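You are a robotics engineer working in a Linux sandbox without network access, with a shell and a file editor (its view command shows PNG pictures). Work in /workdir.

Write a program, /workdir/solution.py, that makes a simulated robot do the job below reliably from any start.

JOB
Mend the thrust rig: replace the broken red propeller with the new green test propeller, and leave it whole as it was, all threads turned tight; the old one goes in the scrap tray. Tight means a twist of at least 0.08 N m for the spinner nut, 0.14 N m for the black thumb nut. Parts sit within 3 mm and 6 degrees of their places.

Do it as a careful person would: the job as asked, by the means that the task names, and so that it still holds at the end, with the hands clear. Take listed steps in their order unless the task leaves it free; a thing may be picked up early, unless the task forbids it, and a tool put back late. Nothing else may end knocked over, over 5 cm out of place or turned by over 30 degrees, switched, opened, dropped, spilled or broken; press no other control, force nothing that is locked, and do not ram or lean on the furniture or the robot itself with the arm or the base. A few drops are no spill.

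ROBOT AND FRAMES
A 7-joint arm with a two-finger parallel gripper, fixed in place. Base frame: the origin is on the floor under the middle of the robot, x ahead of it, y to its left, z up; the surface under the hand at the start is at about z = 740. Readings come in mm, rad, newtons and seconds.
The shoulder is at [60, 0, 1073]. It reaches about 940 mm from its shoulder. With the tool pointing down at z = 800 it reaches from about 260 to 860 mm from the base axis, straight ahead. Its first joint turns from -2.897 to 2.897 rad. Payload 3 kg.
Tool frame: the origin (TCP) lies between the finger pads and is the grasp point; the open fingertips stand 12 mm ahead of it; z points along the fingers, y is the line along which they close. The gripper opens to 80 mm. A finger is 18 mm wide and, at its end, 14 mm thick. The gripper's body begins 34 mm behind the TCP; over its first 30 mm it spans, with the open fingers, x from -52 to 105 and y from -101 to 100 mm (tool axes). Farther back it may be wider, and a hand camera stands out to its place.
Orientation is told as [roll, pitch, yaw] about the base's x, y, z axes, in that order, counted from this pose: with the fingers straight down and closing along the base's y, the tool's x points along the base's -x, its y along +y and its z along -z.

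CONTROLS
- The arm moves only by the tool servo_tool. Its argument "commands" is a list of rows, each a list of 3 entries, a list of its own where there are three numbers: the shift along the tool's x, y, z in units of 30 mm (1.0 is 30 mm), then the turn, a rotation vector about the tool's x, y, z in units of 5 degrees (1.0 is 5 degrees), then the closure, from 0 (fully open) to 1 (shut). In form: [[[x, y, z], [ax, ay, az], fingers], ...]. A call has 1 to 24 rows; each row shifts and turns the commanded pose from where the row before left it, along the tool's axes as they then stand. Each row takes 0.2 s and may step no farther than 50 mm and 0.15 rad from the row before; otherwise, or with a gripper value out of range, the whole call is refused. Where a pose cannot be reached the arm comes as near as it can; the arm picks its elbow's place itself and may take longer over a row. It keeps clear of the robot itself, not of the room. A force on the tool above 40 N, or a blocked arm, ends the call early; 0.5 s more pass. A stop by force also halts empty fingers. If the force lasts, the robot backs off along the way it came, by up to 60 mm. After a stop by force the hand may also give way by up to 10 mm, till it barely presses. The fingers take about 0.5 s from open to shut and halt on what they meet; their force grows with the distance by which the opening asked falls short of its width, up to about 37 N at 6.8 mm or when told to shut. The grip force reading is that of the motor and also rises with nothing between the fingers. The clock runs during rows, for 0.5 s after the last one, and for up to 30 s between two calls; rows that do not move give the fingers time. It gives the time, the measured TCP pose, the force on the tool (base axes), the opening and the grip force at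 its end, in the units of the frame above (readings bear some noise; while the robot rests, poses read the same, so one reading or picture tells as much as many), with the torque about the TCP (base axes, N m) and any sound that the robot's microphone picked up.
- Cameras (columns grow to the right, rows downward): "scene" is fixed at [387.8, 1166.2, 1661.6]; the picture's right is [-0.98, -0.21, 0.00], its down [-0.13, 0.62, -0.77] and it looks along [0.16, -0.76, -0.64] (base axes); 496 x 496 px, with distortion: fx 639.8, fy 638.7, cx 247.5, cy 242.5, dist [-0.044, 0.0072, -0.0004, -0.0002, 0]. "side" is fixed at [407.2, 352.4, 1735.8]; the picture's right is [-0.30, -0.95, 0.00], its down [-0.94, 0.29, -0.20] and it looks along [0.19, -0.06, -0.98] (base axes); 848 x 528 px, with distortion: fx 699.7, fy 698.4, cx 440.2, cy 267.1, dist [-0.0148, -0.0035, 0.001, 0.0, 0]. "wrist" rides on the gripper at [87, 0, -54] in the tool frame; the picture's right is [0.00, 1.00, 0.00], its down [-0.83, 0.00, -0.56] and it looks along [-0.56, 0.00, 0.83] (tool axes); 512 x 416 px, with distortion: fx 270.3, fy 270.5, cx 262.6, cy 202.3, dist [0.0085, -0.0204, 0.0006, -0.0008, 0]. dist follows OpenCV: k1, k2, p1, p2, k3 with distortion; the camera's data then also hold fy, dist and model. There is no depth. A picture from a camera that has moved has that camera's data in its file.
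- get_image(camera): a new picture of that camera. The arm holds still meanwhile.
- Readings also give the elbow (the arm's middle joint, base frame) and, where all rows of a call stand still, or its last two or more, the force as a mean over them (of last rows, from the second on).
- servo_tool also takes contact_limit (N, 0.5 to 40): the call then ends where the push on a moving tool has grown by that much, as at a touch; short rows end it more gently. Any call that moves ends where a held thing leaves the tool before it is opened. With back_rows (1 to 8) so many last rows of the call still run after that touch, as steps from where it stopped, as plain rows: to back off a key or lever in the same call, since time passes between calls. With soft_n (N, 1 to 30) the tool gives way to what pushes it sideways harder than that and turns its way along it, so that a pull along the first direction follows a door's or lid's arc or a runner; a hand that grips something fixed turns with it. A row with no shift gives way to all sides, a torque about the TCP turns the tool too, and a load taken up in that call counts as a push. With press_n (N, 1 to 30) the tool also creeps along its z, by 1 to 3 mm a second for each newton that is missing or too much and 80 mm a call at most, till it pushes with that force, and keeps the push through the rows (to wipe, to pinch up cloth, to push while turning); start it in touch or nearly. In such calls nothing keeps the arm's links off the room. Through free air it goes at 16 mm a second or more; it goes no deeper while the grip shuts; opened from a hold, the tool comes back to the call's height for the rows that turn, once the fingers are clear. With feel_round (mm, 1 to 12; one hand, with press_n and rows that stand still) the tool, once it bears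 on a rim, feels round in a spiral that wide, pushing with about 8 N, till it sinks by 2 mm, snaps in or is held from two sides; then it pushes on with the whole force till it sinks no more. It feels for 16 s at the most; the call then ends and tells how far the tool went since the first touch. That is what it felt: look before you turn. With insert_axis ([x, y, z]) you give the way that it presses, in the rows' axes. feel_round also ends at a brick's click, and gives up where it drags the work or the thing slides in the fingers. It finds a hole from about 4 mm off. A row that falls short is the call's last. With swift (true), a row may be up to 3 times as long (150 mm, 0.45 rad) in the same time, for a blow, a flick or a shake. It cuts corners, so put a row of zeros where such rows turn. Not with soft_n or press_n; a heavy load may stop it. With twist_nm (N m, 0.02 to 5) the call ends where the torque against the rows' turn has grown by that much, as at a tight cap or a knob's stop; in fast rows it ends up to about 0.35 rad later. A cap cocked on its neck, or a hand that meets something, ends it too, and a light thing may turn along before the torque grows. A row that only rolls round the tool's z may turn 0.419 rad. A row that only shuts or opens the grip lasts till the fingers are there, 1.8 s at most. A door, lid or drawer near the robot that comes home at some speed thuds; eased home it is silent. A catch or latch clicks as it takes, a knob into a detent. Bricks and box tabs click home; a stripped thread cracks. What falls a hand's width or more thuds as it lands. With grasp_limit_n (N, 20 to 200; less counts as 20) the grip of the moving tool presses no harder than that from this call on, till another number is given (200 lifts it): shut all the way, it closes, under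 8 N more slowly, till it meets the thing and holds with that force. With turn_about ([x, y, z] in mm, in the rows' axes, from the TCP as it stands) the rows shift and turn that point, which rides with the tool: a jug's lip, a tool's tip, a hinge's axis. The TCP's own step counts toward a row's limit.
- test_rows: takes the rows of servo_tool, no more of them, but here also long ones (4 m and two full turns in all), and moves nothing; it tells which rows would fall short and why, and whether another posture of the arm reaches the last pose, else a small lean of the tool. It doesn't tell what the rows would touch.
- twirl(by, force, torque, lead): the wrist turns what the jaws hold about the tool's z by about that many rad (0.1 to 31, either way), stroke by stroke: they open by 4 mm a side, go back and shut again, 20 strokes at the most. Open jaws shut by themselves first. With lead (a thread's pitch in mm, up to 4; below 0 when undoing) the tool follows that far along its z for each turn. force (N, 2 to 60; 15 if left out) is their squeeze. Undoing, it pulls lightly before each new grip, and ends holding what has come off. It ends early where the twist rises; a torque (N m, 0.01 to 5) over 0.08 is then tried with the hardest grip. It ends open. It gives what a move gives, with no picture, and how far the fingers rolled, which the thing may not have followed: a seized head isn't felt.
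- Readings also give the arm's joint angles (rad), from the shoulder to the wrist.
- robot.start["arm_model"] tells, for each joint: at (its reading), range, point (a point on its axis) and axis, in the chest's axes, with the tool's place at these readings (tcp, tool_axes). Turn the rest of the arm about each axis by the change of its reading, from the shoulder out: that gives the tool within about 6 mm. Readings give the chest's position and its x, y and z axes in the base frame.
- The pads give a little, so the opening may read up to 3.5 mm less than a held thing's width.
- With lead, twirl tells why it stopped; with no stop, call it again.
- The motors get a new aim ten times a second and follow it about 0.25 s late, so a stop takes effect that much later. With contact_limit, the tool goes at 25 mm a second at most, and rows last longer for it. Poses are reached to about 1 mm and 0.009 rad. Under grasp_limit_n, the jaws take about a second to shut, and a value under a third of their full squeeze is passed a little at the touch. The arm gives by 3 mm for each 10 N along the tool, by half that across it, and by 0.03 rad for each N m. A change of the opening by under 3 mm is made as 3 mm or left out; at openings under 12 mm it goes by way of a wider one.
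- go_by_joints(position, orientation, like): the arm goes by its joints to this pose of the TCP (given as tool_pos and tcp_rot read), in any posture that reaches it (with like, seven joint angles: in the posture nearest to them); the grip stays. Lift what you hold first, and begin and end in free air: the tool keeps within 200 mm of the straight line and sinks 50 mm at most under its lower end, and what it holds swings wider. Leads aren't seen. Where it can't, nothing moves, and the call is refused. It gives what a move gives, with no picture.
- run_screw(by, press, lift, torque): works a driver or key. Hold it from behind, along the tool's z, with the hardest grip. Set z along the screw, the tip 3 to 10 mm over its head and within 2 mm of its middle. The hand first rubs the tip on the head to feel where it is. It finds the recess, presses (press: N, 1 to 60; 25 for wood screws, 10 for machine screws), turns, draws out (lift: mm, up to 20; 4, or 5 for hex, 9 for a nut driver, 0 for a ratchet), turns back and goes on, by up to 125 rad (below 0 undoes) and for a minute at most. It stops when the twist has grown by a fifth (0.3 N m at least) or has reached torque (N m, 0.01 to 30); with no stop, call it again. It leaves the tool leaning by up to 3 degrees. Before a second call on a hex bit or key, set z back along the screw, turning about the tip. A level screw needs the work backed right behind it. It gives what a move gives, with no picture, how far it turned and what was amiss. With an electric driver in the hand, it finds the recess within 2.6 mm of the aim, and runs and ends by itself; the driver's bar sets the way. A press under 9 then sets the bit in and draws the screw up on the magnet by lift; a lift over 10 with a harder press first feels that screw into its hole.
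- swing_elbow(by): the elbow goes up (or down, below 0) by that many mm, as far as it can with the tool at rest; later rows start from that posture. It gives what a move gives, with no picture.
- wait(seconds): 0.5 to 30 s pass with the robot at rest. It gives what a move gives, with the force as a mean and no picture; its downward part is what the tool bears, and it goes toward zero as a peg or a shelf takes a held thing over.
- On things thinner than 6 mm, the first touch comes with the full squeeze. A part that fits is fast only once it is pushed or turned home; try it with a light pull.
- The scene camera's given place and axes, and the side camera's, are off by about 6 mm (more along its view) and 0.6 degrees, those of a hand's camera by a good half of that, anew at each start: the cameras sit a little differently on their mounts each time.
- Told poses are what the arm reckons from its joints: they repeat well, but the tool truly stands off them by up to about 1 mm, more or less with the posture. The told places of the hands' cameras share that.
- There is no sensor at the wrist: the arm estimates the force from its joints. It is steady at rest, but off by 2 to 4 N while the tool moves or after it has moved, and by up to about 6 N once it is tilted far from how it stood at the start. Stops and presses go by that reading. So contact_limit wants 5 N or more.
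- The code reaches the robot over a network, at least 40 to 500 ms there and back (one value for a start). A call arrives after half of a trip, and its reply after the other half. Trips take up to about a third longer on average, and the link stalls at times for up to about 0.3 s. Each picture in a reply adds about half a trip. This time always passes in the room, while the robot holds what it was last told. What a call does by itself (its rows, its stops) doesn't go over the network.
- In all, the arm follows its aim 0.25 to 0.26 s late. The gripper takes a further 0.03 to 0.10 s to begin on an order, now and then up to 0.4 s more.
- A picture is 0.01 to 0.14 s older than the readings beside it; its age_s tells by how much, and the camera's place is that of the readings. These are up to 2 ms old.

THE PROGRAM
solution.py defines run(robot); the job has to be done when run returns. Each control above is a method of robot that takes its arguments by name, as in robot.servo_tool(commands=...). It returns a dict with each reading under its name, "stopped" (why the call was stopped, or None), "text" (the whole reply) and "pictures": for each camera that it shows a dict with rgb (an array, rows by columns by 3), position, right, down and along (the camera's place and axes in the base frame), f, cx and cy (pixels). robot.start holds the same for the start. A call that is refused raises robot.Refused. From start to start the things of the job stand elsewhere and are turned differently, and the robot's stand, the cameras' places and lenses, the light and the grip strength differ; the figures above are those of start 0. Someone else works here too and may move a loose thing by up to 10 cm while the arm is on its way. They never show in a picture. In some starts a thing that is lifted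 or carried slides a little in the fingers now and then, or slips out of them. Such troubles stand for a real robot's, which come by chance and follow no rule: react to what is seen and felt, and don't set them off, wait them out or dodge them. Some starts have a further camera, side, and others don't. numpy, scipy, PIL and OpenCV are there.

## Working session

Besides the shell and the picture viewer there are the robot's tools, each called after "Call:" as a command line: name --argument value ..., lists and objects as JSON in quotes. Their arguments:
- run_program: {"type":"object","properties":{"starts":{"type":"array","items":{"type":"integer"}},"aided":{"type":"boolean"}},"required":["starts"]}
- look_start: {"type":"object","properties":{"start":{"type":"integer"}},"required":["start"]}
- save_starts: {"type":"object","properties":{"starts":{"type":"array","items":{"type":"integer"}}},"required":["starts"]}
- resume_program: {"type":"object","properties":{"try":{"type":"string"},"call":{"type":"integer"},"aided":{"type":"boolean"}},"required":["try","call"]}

Start 0 reads:
t: 0.0
tool_pos: [385.8, 294.3, 1099.8]
tcp_rot: [0.0, 0.0, 0.0]
force: [0.0, 0.0, 0.0]
torque: [0.0, 0.0, 0.0]
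opening: 80.0
gripper_force: 0.1
joint angles: [0.726, -0.351, 0.007, 2.367, 0.003, 1.126, 0.733]
elbow: [36.1, -20.1, 1398.1]
chest position: [0.0, -0.1, 1073.0]
chest axes: [[1.0, 0.0, 0.0], [0.0, 1.0, 0.0], [0.0, 0.0, 1.0]]
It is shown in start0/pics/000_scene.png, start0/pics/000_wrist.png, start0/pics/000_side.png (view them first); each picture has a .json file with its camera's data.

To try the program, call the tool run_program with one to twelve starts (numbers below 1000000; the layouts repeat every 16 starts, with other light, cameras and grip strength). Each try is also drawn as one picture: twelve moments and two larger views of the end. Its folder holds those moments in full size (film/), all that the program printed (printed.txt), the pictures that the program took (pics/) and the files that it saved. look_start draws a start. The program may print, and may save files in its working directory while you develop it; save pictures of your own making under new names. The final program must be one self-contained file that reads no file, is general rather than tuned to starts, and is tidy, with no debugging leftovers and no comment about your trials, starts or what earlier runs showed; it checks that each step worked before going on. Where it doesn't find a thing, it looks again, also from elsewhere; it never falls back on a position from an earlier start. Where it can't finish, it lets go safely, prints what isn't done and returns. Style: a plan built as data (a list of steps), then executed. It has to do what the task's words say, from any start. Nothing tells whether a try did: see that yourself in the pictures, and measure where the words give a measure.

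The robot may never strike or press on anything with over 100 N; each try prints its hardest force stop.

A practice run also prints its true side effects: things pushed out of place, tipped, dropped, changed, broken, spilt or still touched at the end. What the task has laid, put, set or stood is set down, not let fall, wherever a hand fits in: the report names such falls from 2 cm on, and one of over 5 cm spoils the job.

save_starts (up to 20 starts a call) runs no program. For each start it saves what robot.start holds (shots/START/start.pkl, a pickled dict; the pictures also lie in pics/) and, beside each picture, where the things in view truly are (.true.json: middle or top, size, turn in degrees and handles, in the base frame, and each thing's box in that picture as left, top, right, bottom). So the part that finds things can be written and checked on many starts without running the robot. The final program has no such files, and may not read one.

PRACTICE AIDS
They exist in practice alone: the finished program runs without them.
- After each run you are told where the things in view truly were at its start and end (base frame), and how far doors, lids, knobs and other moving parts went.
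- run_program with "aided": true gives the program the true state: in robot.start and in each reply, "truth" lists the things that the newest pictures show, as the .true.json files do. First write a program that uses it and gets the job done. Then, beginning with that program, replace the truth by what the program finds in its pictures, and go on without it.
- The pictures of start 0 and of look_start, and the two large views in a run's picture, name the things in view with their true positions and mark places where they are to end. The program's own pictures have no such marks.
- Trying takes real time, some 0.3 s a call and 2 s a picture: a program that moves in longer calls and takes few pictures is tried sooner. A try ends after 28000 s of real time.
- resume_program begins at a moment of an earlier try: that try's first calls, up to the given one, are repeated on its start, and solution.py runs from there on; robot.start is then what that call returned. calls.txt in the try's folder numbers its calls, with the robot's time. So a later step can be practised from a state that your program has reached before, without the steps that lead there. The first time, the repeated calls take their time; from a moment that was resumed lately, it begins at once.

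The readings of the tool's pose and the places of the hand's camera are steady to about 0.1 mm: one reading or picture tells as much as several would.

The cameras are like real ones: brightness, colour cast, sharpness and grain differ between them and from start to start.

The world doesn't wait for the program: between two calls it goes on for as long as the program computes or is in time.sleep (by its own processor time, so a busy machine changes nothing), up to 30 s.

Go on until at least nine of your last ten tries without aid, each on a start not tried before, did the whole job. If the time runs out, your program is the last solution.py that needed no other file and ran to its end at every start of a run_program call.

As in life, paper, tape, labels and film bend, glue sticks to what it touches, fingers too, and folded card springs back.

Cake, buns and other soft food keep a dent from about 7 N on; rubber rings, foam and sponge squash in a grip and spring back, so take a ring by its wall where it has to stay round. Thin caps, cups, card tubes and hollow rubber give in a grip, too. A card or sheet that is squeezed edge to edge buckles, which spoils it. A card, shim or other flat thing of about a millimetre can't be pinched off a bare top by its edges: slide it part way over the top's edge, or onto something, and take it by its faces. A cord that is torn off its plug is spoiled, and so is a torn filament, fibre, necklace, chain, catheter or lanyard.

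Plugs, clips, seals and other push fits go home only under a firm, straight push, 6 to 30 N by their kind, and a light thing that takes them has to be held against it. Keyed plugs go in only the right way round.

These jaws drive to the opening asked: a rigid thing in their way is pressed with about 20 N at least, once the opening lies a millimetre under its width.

```bash
cd /workdir; ls -laR . | head -50; cat start0/pics/*.json; nproc; free -g
```

```text
.:
total 16
drwxr-xr-x  4 agent agent 4096 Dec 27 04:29 .
drwxr-xr-x 22 root  root  4096 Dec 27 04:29 ..
drwxr-xr-x  2 agent agent 4096 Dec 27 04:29 pics
drwxr-xr-x  3 agent agent 4096 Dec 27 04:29 start0

./pics:
total 8
drwxr-xr-x 2 agent agent 4096 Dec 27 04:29 .
drwxr-xr-x 4 agent agent 4096 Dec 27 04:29 ..

./start0:
total 12
drwxr-xr-x 3 agent agent 4096 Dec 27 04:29 .
drwxr-xr-x 4 agent agent 4096 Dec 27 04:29 ..
drwxr-xr-x 2 agent agent 4096 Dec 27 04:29 pics

./start0/pics:
total 1204
drwxr-xr-x 2 agent agent   4096 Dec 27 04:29 .
drwxr-xr-x 3 agent agent   4096 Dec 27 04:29 ..
-rw-r--r-- 1 agent agent    275 Jan  1  1970 000_scene.json
-rw-r--r-- 1 agent agent 321183 Jan  1  1970 000_scene.png
-rw-r--r-- 1 agent agent    271 Jan  1  1970 000_side.json
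-rw-r--r-- 1 agent agent 615239 Jan  1  1970 000_side.png
-rw-r--r-- 1 agent agent    271 Jan  1  1970 000_wrist.json
-rw-r--r-- 1 agent agent 268231 Jan  1  1970 000_wrist.png
{"position": [387.8, 1166.2, 1661.6], "right": [-0.9784, -0.2069, 0.0], "down": [-0.1316, 0.6222, -0.7717], "along": [0.1597, -0.755, -0.636], "f": 639.8, "cx": 247.5, "cy": 242.5, "fy": 638.7, "dist": [-0.044, 0.0072, -0.0004, -0.0002, 0], "model": "radial", "age_s": 0.022}{"position": [407.2, 352.4, 1735.8], "right": [-0.2966, -0.955, 0.0], "down": [-0.9357, 0.2906, -0.2002], "along": [0.1912, -0.0594, -0.9798], "f": 699.7, "cx": 440.2, "cy": 267.1, "fy": 698.4, "dist": [-0.0148, -0.0035, 0.001, 0.0, 0], "model": "radial", "age_s": 0.029}{"position": [299.0, 294.5, 1153.9], "right": [-0.0015, 1.0, -0.0001], "down": [0.8264, 0.0013, 0.563], "along": [0.563, 0.0008, -0.8264], "f": 270.3, "cx": 262.6, "cy": 202.3, "fy": 270.5, "dist": [0.0085, -0.0204, 0.0006, -0.0008, 0], "model": "radial", "age_s": 0.044}2
               total        used        free      shared  buff/cache   available
Mem:               3           0           3           0           0           3
Swap:              0           0           0
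```

View /workdir/start0/pics/000_scene.png

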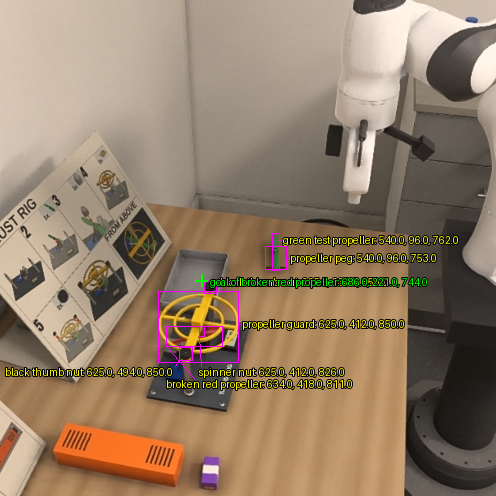

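View /workdir/start0/pics/000_wrist.png

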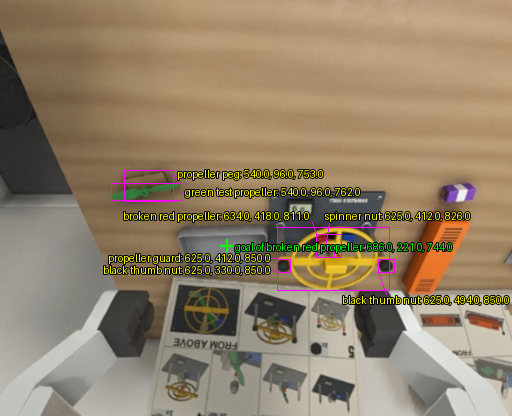

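View /workdir/start0/pics/000_side.png

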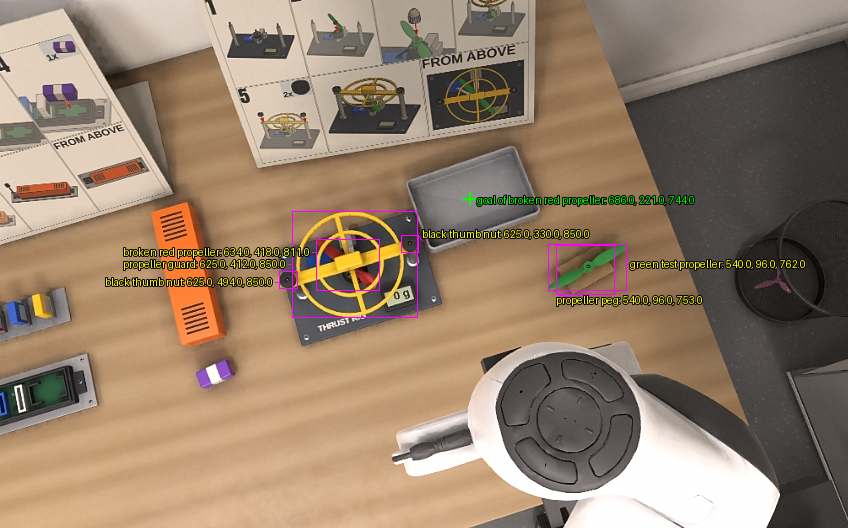

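Call:
save_starts --starts '[0,1,2,3,4,5,6,7,8,9,10,11,12,13,14,15]'

```text
shots/0: start.pkl, pics/000_scene.true.json, pics/000_wrist.true.json, pics/000_side.true.json
shots/1: start.pkl, pics/000_scene.true.json, pics/000_wrist.true.json, pics/000_side.true.json
shots/2: start.pkl, pics/000_scene.true.json, pics/000_wrist.true.json, pics/000_side.true.json
shots/3: start.pkl, pics/000_scene.true.json, pics/000_wrist.true.json, pics/000_side.true.json
shots/4: start.pkl, pics/000_scene.true.json, pics/000_wrist.true.json, pics/000_side.true.json
shots/5: start.pkl, pics/000_scene.true.json, pics/000_wrist.true.json, pics/000_side.true.json
shots/6: start.pkl, pics/000_scene.true.json, pics/000_wrist.true.json, pics/000_side.true.json
shots/7: start.pkl, pics/000_scene.true.json, pics/000_wrist.true.json, pics/000_side.true.json
shots/8: start.pkl, pics/000_scene.true.json, pics/000_wrist.true.json, pics/000_side.true.json
shots/9: start.pkl, pics/000_scene.true.json, pics/000_wrist.true.json, pics/000_side.true.json
shots/10: start.pkl, pics/000_scene.true.json, pics/000_wrist.true.json, pics/000_side.true.json
shots/11: start.pkl, pics/000_scene.true.json, pics/000_wrist.true.json, pics/000_side.true.json
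shots/12: start.pkl, pics/000_scene.true.json, pics/000_wrist.true.json, pics/000_side.true.json
shots/13: start.pkl, pics/000_scene.true.json, pics/000_wrist.true.json, pics/000_side.true.json
shots/14: start.pkl, pics/000_scene.true.json, pics/000_wrist.true.json, pics/000_side.true.json
shots/15: start.pkl, pics/000_scene.true.json, pics/000_wrist.true.json, pics/000_side.true.json
```

```bash
cd /workdir; ls shots/0 shots/0/pics; cat shots/0/pics/000_side.true.json; echo; python3 -c "
import pickle
d=pickle.load(open('shots/0/start.pkl','rb'))
for k,v in d.items():
    if k=='pictures':
        for c,p in v.items(): print(c,{a:(b if a!='rgb' else b.shape) for a,b in p.items()})
    else: print(k,v)
"; python3 -c "import cv2,scipy,numpy,sys;print(cv2.__version__,scipy.__version__,numpy.__version__,sys.version)"; pip list 2>/dev/null
```

```text
shots/0:
pics
start.pkl

shots/0/pics:
000_scene.json
000_scene.png
000_scene.true.json
000_side.json
000_side.png
000_side.true.json
000_wrist.json
000_wrist.png
000_wrist.true.json
{"time_s": 0.0, "things": [{"name": "green test propeller", "centre": [540.0, 96.0, 762.0], "size": [127.0, 15.0, 9.0], "yaw": -78.0, "tilt": 0, "foot_top_z": [758.0, 767.0], "box": [548, 244, 626, 290]}, {"name": "propeller guard", "centre": [625.0, 412.0, 850.0], "size": [182.0, 137.0, 22.0], "yaw": -90.0, "tilt": 0, "foot_top_z": [839.0, 861.0], "box": [292, 211, 417, 317]}, {"name": "spinner nut", "centre": [625.0, 412.0, 826.0], "size": [16.0, 16.0, 21.0], "yaw": -90.0, "tilt": 0, "foot_top_z": [816.0, 837.0]}, {"name": "black thumb nut", "centre": [625.0, 330.0, 850.0], "size": [21.0, 20.0, 12.0], "yaw": -90.0, "tilt": 0, "foot_top_z": [844.0, 856.0], "box": [401, 235, 418, 252]}, {"name": "black thumb nut", "centre": [625.0, 494.0, 850.0],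 "size": [21.0, 20.0, 12.0], "yaw": -90.0, "tilt": 0, "foot_top_z": [844.0, 856.0], "box": [279, 271, 297, 288]}, {"name": "broken red propeller", "centre": [634.0, 418.0, 811.0], "size": [104.0, 15.0, 9.0], "yaw": -145.0, "tilt": 0, "foot_top_z": [806.0, 815.0], "box": [316, 239, 379, 290]}, {"name": "scrap tray", "top": [686.0, 221.0, 744.0], "size": [158.0, 98.0], "yaw": 92.0}, {"name": "propeller peg", "centre": [540.0, 96.0, 753.0], "size": [72.0, 44.0, 26.0], "yaw": -78.0, "tilt": 0, "foot_top_z": [740.0, 766.0], "box": [556, 245, 614, 294]}]}
stopped None
text t: 0.0
tool_pos: [385.8, 294.3, 1099.8]
tcp_rot: [0.0, 0.0, 0.0]
force: [0.0, 0.0, 0.0]
torque: [0.0, 0.0, 0.0]
opening: 80.0
gripper_force: 0.1
joint angles: [0.726, -0.351, 0.007, 2.367, 0.003, 1.126, 0.733]
elbow: [36.1, -20.1, 1398.1]
chest position: [0.0, -0.1, 1073.0]
chest axes: [[1.0, 0.0, 0.0], [0.0, 1.0, 0.0], [0.0, 0.0, 1.0]]
t 0.0
tool_pos [385.8, 294.3, 1099.8]
tcp_rot [0.0, 0.0, 0.0]
force [0.0, 0.0, 0.0]
torque [0.0, 0.0, 0.0]
opening 80.0
gripper_force 0.1
joint angles [0.726, -0.351, 0.007, 2.367, 0.003, 1.126, 0.733]
elbow [36.1, -20.1, 1398.1]
chest position [0.0, -0.1, 1073.0]
chest axes [[1.0, 0.0, 0.0], [0.0, 1.0, 0.0], [0.0, 0.0, 1.0]]
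scene {'position': array([ 387.8, 1166.2, 1661.6]), 'right': array([-0.9784, -0.2069,  0.    ]), 'down': array([-0.1316,  0.6222, -0.7717]), 'along': array([ 0.1597, -0.755 , -0.636 ]), 'f': 639.8, 'cx': 247.5, 'cy': 242.5, 'fy': 638.7, 'dist': array([-0.044 ,  0.0072, -0.0004, -0.0002,  0.    ]), 'model': 'radial', 'age_s': 0.022, 'rgb': (496, 496, 3)}
wrist {'position': array([ 299. ,  294.5, 1153.9]), 'right': array([-1.5e-03,  1.0e+00, -1.0e-04]), 'down': array([0.8264, 0.0013, 0.563 ]), 'along': array([ 5.630e-01,  8.000e-04, -8.264e-01]), 'f': 270.3, 'cx': 262.6, 'cy': 202.3, 'fy': 270.5, 'dist': array([ 0.0085, -0.0204,  0.0006, -0.0008,  0.    ]), 'model': 'radial', 'age_s': 0.044, 'rgb': (416, 512, 3)}
side {'position': array([ 407.2,  352.4, 1735.8]), 'right': array([-0.2966, -0.955 ,  0.    ]), 'down': array([-0.9357,  0.2906, -0.2002]), 'along': array([ 0.1912, -0.0594, -0.9798]), 'f': 699.7, 'cx': 440.2, 'cy': 267.1, 'fy': 698.4, 'dist': array([-0.0148, -0.0035,  0.001 ,  0.    ,  0.    ]), 'model': 'radial', 'age_s': 0.029, 'rgb': (528, 848, 3)}
arm_model {'at': [0.72693, -0.35064, 0.0075, 2.36702, 0.00279, 1.12486, 0.73234], 'range': [[-2.86234, 2.86234], [-1.72788, 1.72788], [-2.86234, 2.86234], [0.10472, 3.03687], [-2.86234, 2.86234], [-0.57596, 3.12414], [-3.64774, 2.07694]], 'point': [[60.0, 0.0, 0.0], [60.0, 0.0, 0.0], [-21.1, -72.1, 296.8], [36.4, -20.2, 325.1], [320.2, 235.5, 234.0], [320.2, 235.5, 234.0], [385.7, 294.4, 127.0]], 'axis': [[0.0, 0.0, 1.0], [-0.6645, 0.7473, 0.0], [-0.2567, -0.2282, 0.9392], [-0.6698, 0.7426, -0.0026], [0.6708, 0.6035, -0.4311], [-0.6689, 0.7434, 0.0], [0.0002, 0.0001, -1.0]], 'slides': [False, False, False, False, False, False, False], 'tcp': [385.7, 294.4, 27.0], 'tool_axes': [[-1.0, -0.0003, -0.0002], [-0.0003, 1.0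, 0.0001], [0.0002, 0.0001, -1.0]]}
4.12.0 1.16.1 2.3.5 3.13.15 (main, Aug  5 2026, 12:25:43) [GCC 15.3.0]
```

```bash
cd /workdir; python3 -c "
import pickle,json,glob
for s in range(16):
    d=pickle.load(open(f'shots/{s}/start.pkl','rb'))
    print(s,d['tool_pos'],d['tcp_rot'],list(d['pictures']), d['pictures']['wrist']['f'],d['pictures']['wrist']['rgb'].shape,d['pictures']['scene']['position'], d['chest position'])
    seen={}
    for f in glob.glob(f'shots/{s}/pics/*.true.json'):
        for t in json.load(open(f))['things']:
            seen[(t['name'],tuple(t.get('centre',t.get('top'))))]=t
    for k,t in sorted(seen.items()): print('    ',k,t['size'],t['yaw'],t.get('foot_top_z'))
"
```

```text
0 [385.8, 294.3, 1099.8] [0.0, 0.0, 0.0] ['scene', 'wrist', 'side'] 270.3 (416, 512, 3) [ 387.8 1166.2 1661.6] [0.0, -0.1, 1073.0]
     ('black thumb nut', (625.0, 330.0, 850.0)) [21.0, 20.0, 12.0] -90.0 [844.0, 856.0]
     ('black thumb nut', (625.0, 494.0, 850.0)) [21.0, 20.0, 12.0] -90.0 [844.0, 856.0]
     ('broken red propeller', (634.0, 418.0, 811.0)) [104.0, 15.0, 9.0] -145.0 [806.0, 815.0]
     ('green test propeller', (540.0, 96.0, 762.0)) [127.0, 15.0, 9.0] -78.0 [758.0, 767.0]
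     ('propeller guard', (625.0, 412.0, 850.0)) [182.0, 137.0, 22.0] -90.0 [839.0, 861.0]
     ('propeller peg', (540.0, 96.0, 753.0)) [72.0, 44.0, 26.0] -78.0 [740.0, 766.0]
     ('scrap tray', (686.0, 221.0, 744.0)) [158.0, 98.0] 92.0 None
     ('spinner nut', (625.0, 412.0, 826.0)) [16.0, 16.0, 21.0] -90.0 [816.0, 837.0]
1 [311.1, 458.8, 1141.4] [0.0, 0.0, 0.0] ['scene', 'wrist', 'side'] 270.3 (416, 512, 3) [ 238.8  873.1 1390.9] [0.0, 0.3, 1073.2]
     ('black thumb nut', (675.0, 330.0, 850.0)) [21.0, 20.0, 12.0] -90.0 [844.0, 856.0]
     ('black thumb nut', (675.0, 494.0, 850.0)) [21.0, 20.0, 12.0] -90.0 [844.0, 856.0]
     ('broken red propeller', (684.0, 418.0, 811.0)) [104.0, 15.0, 9.0] -145.0 [806.0, 815.0]
     ('green test propeller', (681.0, 66.0, 762.0)) [127.0, 15.0, 9.0] -111.0 [758.0, 767.0]
     ('propeller guard', (675.0, 412.0, 850.0)) [182.0, 137.0, 22.0] -90.0 [839.0, 861.0]
     ('scrap tray', (579.0, 241.0, 744.0)) [158.0, 98.0] -177.0 None
     ('spinner nut', (675.0, 412.0, 826.0)) [16.0, 16.0, 21.0] -90.0 [816.0, 837.0]
2 [229.5, 498.8, 1056.9] [0.0, 0.0, -0.002] ['scene', 'wrist', 'side'] 270.3 (416, 512, 3) [ 191.5  800.5 1523. ] [-0.2, -0.1, 1073.0]
     ('black thumb nut', (725.0, 330.0, 850.0)) [21.0, 20.0, 12.0] -90.0 [844.0, 856.0]
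     ('black thumb nut', (725.0, 494.0, 850.0)) [21.0, 20.0, 12.0] -90.0 [844.0, 856.0]
     ('broken red propeller', (734.0, 418.0, 811.0)) [104.0, 15.0, 9.0] -145.0 [806.0, 815.0]
     ('green test propeller', (630.0, 231.0, 762.0)) [127.0, 15.0, 9.0] -81.0 [758.0, 767.0]
     ('propeller guard', (725.0, 412.0, 850.0)) [182.0, 137.0, 22.0] -90.0 [839.0, 861.0]
     ('scrap tray', (790.0, 90.0, 744.0)) [158.0, 98.0] -90.0 None
     ('spinner nut', (725.0, 412.0, 826.0)) [16.0, 16.0, 21.0] -90.0 [816.0, 837.0]
3 [338.2, 445.8, 1067.2] [0.0, 0.0, 0.0] ['scene', 'wrist', 'side'] 270.3 (416, 512, 3) [ 215.3 1133.7 1726.7] [0.1, 0.0, 1072.9]
     ('black thumb nut', (675.0, 380.0, 850.0)) [21.0, 20.0, 12.0] -90.0 [844.0, 856.0]
     ('black thumb nut', (675.0, 544.0, 850.0)) [21.0, 20.0, 12.0] -90.0 [844.0, 856.0]
     ('broken red propeller', (684.0, 468.0, 811.0)) [104.0, 15.0, 9.0] -145.0 [806.0, 815.0]
     ('green test propeller', (508.0, 259.0, 762.0)) [127.0, 15.0, 9.0] -116.0 [758.0, 767.0]
     ('propeller guard', (675.0, 462.0, 850.0)) [182.0, 137.0, 22.0] -90.0 [839.0, 861.0]
     ('propeller peg', (508.0, 259.0, 753.0)) [72.0, 44.0, 26.0] -116.0 [740.0, 766.0]
     ('scrap tray', (740.0, 140.0, 744.0)) [158.0, 98.0] -90.0 None
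     ('spinner nut', (675.0, 462.0, 826.0)) [16.0, 16.0, 21.0] -90.0 [816.0, 837.0]
4 [392.1, 49.1, 1070.4] [0.002, 0.0, 0.0] ['scene', 'wrist', 'side'] 270.3 (416, 512, 3) [ 213.6  886.9 1398.4] [-0.2, -0.0, 1072.9]
     ('black thumb nut', (675.0, 380.0, 850.0)) [21.0, 20.0, 12.0] -90.0 [844.0, 856.0]
     ('black thumb nut', (675.0, 544.0, 850.0)) [21.0, 20.0, 12.0] -90.0 [844.0, 856.0]
     ('broken red propeller', (684.0, 468.0, 811.0)) [104.0, 15.0, 9.0] -145.0 [806.0, 815.0]
     ('green test propeller', (528.0, 253.0, 762.0)) [127.0, 15.0, 9.0] -72.0 [758.0, 767.0]
     ('propeller guard', (675.0, 462.0, 850.0)) [182.0, 137.0, 22.0] -90.0 [839.0, 861.0]
     ('propeller peg', (528.0, 253.0, 753.0)) [72.0, 44.0, 26.0] -72.0 [740.0, 766.0]
     ('scrap tray', (740.0, 140.0, 744.0)) [158.0, 98.0] -90.0 None
     ('spinner nut', (675.0, 462.0, 826.0)) [16.0, 16.0, 21.0] -90.0 [816.0, 837.0]
5 [388.7, 131.7, 1073.1] [0.0, 0.0, 0.0] ['scene', 'wrist', 'side'] 270.3 (416, 512, 3) [ 363.   872.4 1410.2] [0.0, 0.0, 1073.0]
     ('black thumb nut', (725.0, 330.0, 850.0)) [21.0, 20.0, 12.0] -90.0 [844.0, 856.0]
     ('black thumb nut', (725.0, 494.0, 850.0)) [21.0, 20.0, 12.0] -90.0 [844.0, 856.0]
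     ('broken red propeller', (734.0, 418.0, 811.0)) [104.0, 15.0, 9.0] -145.0 [806.0, 815.0]
     ('green test propeller', (651.0, 120.0, 762.0)) [127.0, 15.0, 9.0] -92.0 [758.0, 767.0]
     ('propeller guard', (725.0, 412.0, 850.0)) [182.0, 137.0, 22.0] -90.0 [839.0, 861.0]
     ('propeller peg', (651.0, 120.0, 753.0)) [72.0, 44.0, 26.0] -92.0 [740.0, 766.0]
     ('scrap tray', (790.0, 90.0, 744.0)) [158.0, 98.0] -90.0 None
     ('spinner nut', (725.0, 412.0, 826.0)) [16.0, 16.0, 21.0] -90.0 [816.0, 837.0]
6 [402.4, 271.1, 1108.3] [0.0, 0.0, 0.0] ['scene', 'wrist', 'side'] 270.3 (416, 512, 3) [ 489.2 -265.8 1562.9] [0.0, -0.0, 1073.0]
     ('black thumb nut', (725.0, 330.0, 850.0)) [21.0, 20.0, 12.0] -90.0 [844.0, 856.0]
     ('black thumb nut', (725.0, 494.0, 850.0)) [21.0, 20.0, 12.0] -90.0 [844.0, 856.0]
     ('broken red propeller', (734.0, 418.0, 811.0)) [104.0, 15.0, 9.0] -145.0 [806.0, 815.0]
     ('green test propeller', (661.0, 73.0, 762.0)) [127.0, 15.0, 9.0] -91.0 [758.0, 767.0]
     ('propeller guard', (725.0, 412.0, 850.0)) [182.0, 137.0, 22.0] -90.0 [839.0, 861.0]
     ('scrap tray', (790.0, 90.0, 744.0)) [158.0, 98.0] -90.0 None
     ('spinner nut', (725.0, 412.0, 826.0)) [16.0, 16.0, 21.0] -90.0 [816.0, 837.0]
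7 [144.9, 382.6, 1044.7] [-0.002, 0.002, -0.002] ['scene', 'wrist', 'side'] 270.3 (416, 512, 3) [  69.7  944.  1400.5] [-0.2, 0.1, 1073.0]
     ('black thumb nut', (675.0, 380.0, 850.0)) [21.0, 20.0, 12.0] -90.0 [844.0, 856.0]
     ('black thumb nut', (675.0, 544.0, 850.0)) [21.0, 20.0, 12.0] -90.0 [844.0, 856.0]
     ('broken red propeller', (684.0, 468.0, 811.0)) [104.0, 15.0, 9.0] -145.0 [806.0, 815.0]
     ('green test propeller', (595.0, 191.0, 762.0)) [127.0, 15.0, 9.0] -122.0 [758.0, 767.0]
     ('propeller guard', (675.0, 462.0, 850.0)) [182.0, 137.0, 22.0] -90.0 [839.0, 861.0]
     ('scrap tray', (729.0, 216.0, 744.0)) [158.0, 98.0] -102.0 None
     ('spinner nut', (675.0, 462.0, 826.0)) [16.0, 16.0, 21.0] -90.0 [816.0, 837.0]
8 [340.5, 345.5, 1116.8] [0.0, 0.0, -0.002] ['scene', 'wrist', 'side'] 270.3 (416, 512, 3) [ 589.8 -241.9 1377.3] [0.0, 0.0, 1073.2]
     ('black thumb nut', (375.0, 650.0, 850.0)) [21.0, 20.0, 12.0] -45.0 [844.0, 856.0]
     ('black thumb nut', (491.0, 534.0, 850.0)) [21.0, 20.0, 12.0] -45.0 [844.0, 856.0]
     ('broken red propeller', (435.0, 603.0, 811.0)) [104.0, 15.0, 9.0] -100.0 [806.0, 815.0]
     ('green test propeller', (593.0, 330.0, 762.0)) [127.0, 15.0, 9.0] -79.0 [758.0, 767.0]
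     ('propeller guard', (433.0, 592.0, 850.0)) [182.0, 137.0, 22.0] -45.0 [839.0, 861.0]
     ('scrap tray', (707.0, 410.0, 744.0)) [158.0, 98.0] -45.0 None
     ('spinner nut', (433.0, 592.0, 826.0)) [16.0, 16.0, 21.0] -45.0 [816.0, 837.0]
9 [358.4, 172.8, 1134.5] [0.0, 0.0, 0.0] ['scene', 'wrist', 'side'] 270.3 (416, 512, 3) [ 307.2  810.7 1506.4] [0.1, -0.2, 1073.0]
     ('black thumb nut', (625.0, 280.0, 850.0)) [21.0, 20.0, 12.0] -90.0 [844.0, 856.0]
     ('black thumb nut', (625.0, 444.0, 850.0)) [21.0, 20.0, 12.0] -90.0 [844.0, 856.0]
     ('broken red propeller', (634.0, 368.0, 811.0)) [104.0, 15.0, 9.0] -145.0 [806.0, 815.0]
     ('green test propeller', (499.0, 103.0, 762.0)) [127.0, 15.0, 9.0] -96.0 [758.0, 767.0]
     ('propeller guard', (625.0, 362.0, 850.0)) [182.0, 137.0, 22.0] -90.0 [839.0, 861.0]
     ('propeller peg', (499.0, 103.0, 753.0)) [72.0, 44.0, 26.0] -96.0 [740.0, 766.0]
     ('scrap tray', (690.0, 40.0, 744.0)) [158.0, 98.0] -90.0 None
     ('spinner nut', (625.0, 362.0, 826.0)) [16.0, 16.0, 21.0] -90.0 [816.0, 837.0]
10 [152.3, 352.1, 1108.3] [0.0, 0.0, 0.0] ['scene', 'wrist', 'side'] 270.3 (416, 512, 3) [-385.9  495.5 1374.9] [-0.1, -0.0, 1073.1]
     ('black thumb nut', (234.0, 721.0, 850.0)) [21.0, 20.0, 12.0] -45.0 [844.0, 856.0]
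     ('black thumb nut', (350.0, 605.0, 850.0)) [21.0, 20.0, 12.0] -45.0 [844.0, 856.0]
     ('broken red propeller', (294.0, 674.0, 811.0)) [104.0, 15.0, 9.0] -100.0 [806.0, 815.0]
     ('green test propeller', (334.0, 398.0, 762.0)) [127.0, 15.0, 9.0] -70.0 [758.0, 767.0]
     ('propeller guard', (292.0, 663.0, 850.0)) [182.0, 137.0, 22.0] -45.0 [839.0, 861.0]
     ('propeller peg', (334.0, 398.0, 753.0)) [72.0, 44.0, 26.0] -70.0 [740.0, 766.0]
     ('scrap tray', (566.0, 481.0, 744.0)) [158.0, 98.0] -45.0 None
     ('spinner nut', (292.0, 663.0, 826.0)) [16.0, 16.0, 21.0] -45.0 [816.0, 837.0]
11 [457.3, 203.7, 1063.6] [0.0, 0.0, -0.002] ['scene', 'wrist', 'side'] 270.3 (416, 512, 3) [ 282.2  821.9 1447.1] [-0.1, -0.1, 1073.0]
     ('black thumb nut', (625.0, 330.0, 850.0)) [21.0, 20.0, 12.0] -90.0 [844.0, 856.0]
     ('black thumb nut', (625.0, 494.0, 850.0)) [21.0, 20.0, 12.0] -90.0 [844.0, 856.0]
     ('broken red propeller', (634.0, 418.0, 811.0)) [104.0, 15.0, 9.0] -145.0 [806.0, 815.0]
     ('green test propeller', (522.0, 187.0, 762.0)) [127.0, 15.0, 9.0] -116.0 [758.0, 767.0]
     ('propeller guard', (625.0, 412.0, 850.0)) [182.0, 137.0, 22.0] -90.0 [839.0, 861.0]
     ('propeller peg', (522.0, 187.0, 753.0)) [72.0, 44.0, 26.0] -116.0 [740.0, 766.0]
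     ('scrap tray', (690.0, 90.0, 744.0)) [158.0, 98.0] -90.0 None
     ('scrap tray', (690.0, 90.0, 755.0)) [170.0, 110.0, 30.0] -90.0 [740.0, 770.0]
     ('spinner nut', (625.0, 412.0, 826.0)) [16.0, 16.0, 21.0] -90.0 [816.0, 837.0]
12 [447.3, -187.7, 1140.1] [0.0, 0.0, 0.0] ['scene', 'wrist', 'side'] 270.3 (416, 512, 3) [ 148.9  962.5 1701.3] [-0.0, -0.1, 1073.0]
     ('black thumb nut', (675.0, 280.0, 850.0)) [21.0, 20.0, 12.0] -90.0 [844.0, 856.0]
     ('black thumb nut', (675.0, 444.0, 850.0)) [21.0, 20.0, 12.0] -90.0 [844.0, 856.0]
     ('broken red propeller', (684.0, 368.0, 811.0)) [104.0, 15.0, 9.0] -145.0 [806.0, 815.0]
     ('green test propeller', (573.0, 35.0, 762.0)) [127.0, 15.0, 9.0] -60.0 [758.0, 767.0]
     ('propeller guard', (675.0, 362.0, 850.0)) [182.0, 137.0, 22.0] -90.0 [839.0, 861.0]
     ('scrap tray', (740.0, 40.0, 744.0)) [158.0, 98.0] -90.0 None
     ('spinner nut', (675.0, 362.0, 826.0)) [16.0, 16.0, 21.0] -90.0 [816.0, 837.0]
13 [466.1, -134.7, 1051.2] [0.0, 0.0, 0.0] ['scene', 'wrist', 'side'] 270.3 (416, 512, 3) [  61.5  710.1 1408.4] [-0.0, 0.2, 1073.1]
     ('black thumb nut', (675.0, 330.0, 850.0)) [21.0, 20.0, 12.0] -90.0 [844.0, 856.0]
     ('black thumb nut', (675.0, 494.0, 850.0)) [21.0, 20.0, 12.0] -90.0 [844.0, 856.0]
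     ('broken red propeller', (684.0, 418.0, 811.0)) [104.0, 15.0, 9.0] -145.0 [806.0, 815.0]
     ('green test propeller', (513.0, 225.0, 762.0)) [127.0, 15.0, 9.0] -74.0 [758.0, 767.0]
     ('propeller guard', (675.0, 412.0, 850.0)) [182.0, 137.0, 22.0] -90.0 [839.0, 861.0]
     ('scrap tray', (740.0, 90.0, 744.0)) [158.0, 98.0] -90.0 None
     ('spinner nut', (675.0, 412.0, 826.0)) [16.0, 16.0, 21.0] -90.0 [816.0, 837.0]
14 [392.4, 266.1, 1041.5] [0.0, 0.0, 0.0] ['scene', 'wrist', 'side'] 270.3 (416, 512, 3) [ 559.5  984.3 1365.6] [-0.1, -0.1, 1073.1]
     ('black thumb nut', (725.0, 330.0, 850.0)) [21.0, 20.0, 12.0] -90.0 [844.0, 856.0]
     ('black thumb nut', (725.0, 494.0, 850.0)) [21.0, 20.0, 12.0] -90.0 [844.0, 856.0]
     ('broken red propeller', (734.0, 418.0, 811.0)) [104.0, 15.0, 9.0] -145.0 [806.0, 815.0]
     ('green test propeller', (627.0, 192.0, 762.0)) [127.0, 15.0, 9.0] -84.0 [758.0, 767.0]
     ('propeller guard', (725.0, 412.0, 850.0)) [182.0, 137.0, 22.0] -90.0 [839.0, 861.0]
     ('propeller peg', (627.0, 192.0, 753.0)) [72.0, 44.0, 26.0] -84.0 [740.0, 766.0]
     ('scrap tray', (782.0, 176.0, 744.0)) [158.0, 98.0] 98.0 None
     ('spinner nut', (725.0, 412.0, 826.0)) [16.0, 16.0, 21.0] -90.0 [816.0, 837.0]
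15 [331.7, 299.3, 1144.5] [0.0, 0.0, 0.002] ['scene', 'wrist', 'side'] 270.3 (416, 512, 3) [-315.6  569.5 1365.8] [-0.0, -0.1, 1072.9]
     ('black thumb nut', (305.0, 721.0, 850.0)) [21.0, 20.0, 12.0] -45.0 [844.0, 856.0]
     ('black thumb nut', (421.0, 605.0, 850.0)) [21.0, 20.0, 12.0] -45.0 [844.0, 856.0]
     ('broken red propeller', (365.0, 674.0, 811.0)) [104.0, 15.0, 9.0] -100.0 [806.0, 815.0]
     ('green test propeller', (500.0, 397.0, 762.0)) [127.0, 15.0, 9.0] -36.0 [758.0, 767.0]
     ('propeller guard', (363.0, 663.0, 850.0)) [182.0, 137.0, 22.0] -45.0 [839.0, 861.0]
     ('propeller peg', (500.0, 397.0, 753.0)) [72.0, 44.0, 26.0] -36.0 [740.0, 766.0]
     ('scrap tray', (636.0, 481.0, 744.0)) [158.0, 98.0] -45.0 None
     ('spinner nut', (363.0, 663.0, 826.0)) [16.0, 16.0, 21.0] -45.0 [816.0, 837.0]
```

```bash
cd /workdir; mkdir -p view; python3 -c "
import pickle,cv2,numpy as np
for cam in ['side','scene','wrist']:
    ims=[]
    for s in range(16):
        d=pickle.load(open(f'shots/{s}/start.pkl','rb'))
        im=d['pictures'][cam]['rgb'][:,:,::-1]
        im=cv2.resize(im,(480,int(480*im.shape[0]/im.shape[1])),interpolation=cv2.INTER_AREA)
        ims.append(im)
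    cv2.imwrite(f'view/all_{cam}.png',np.vstack([np.hstack(ims[i*4:i*4+4]) for i in range(4)]))
d=pickle.load(open(f'shots/0/start.pkl','rb'))
im=d['pictures']['side']['rgb'][:,:,::-1]
cv2.imwrite('view/a.png',cv2.resize(im[0:360,190:650],None,fx=3,fy=3,interpolation=cv2.INTER_CUBIC))
"
```

```text
(no output)
```

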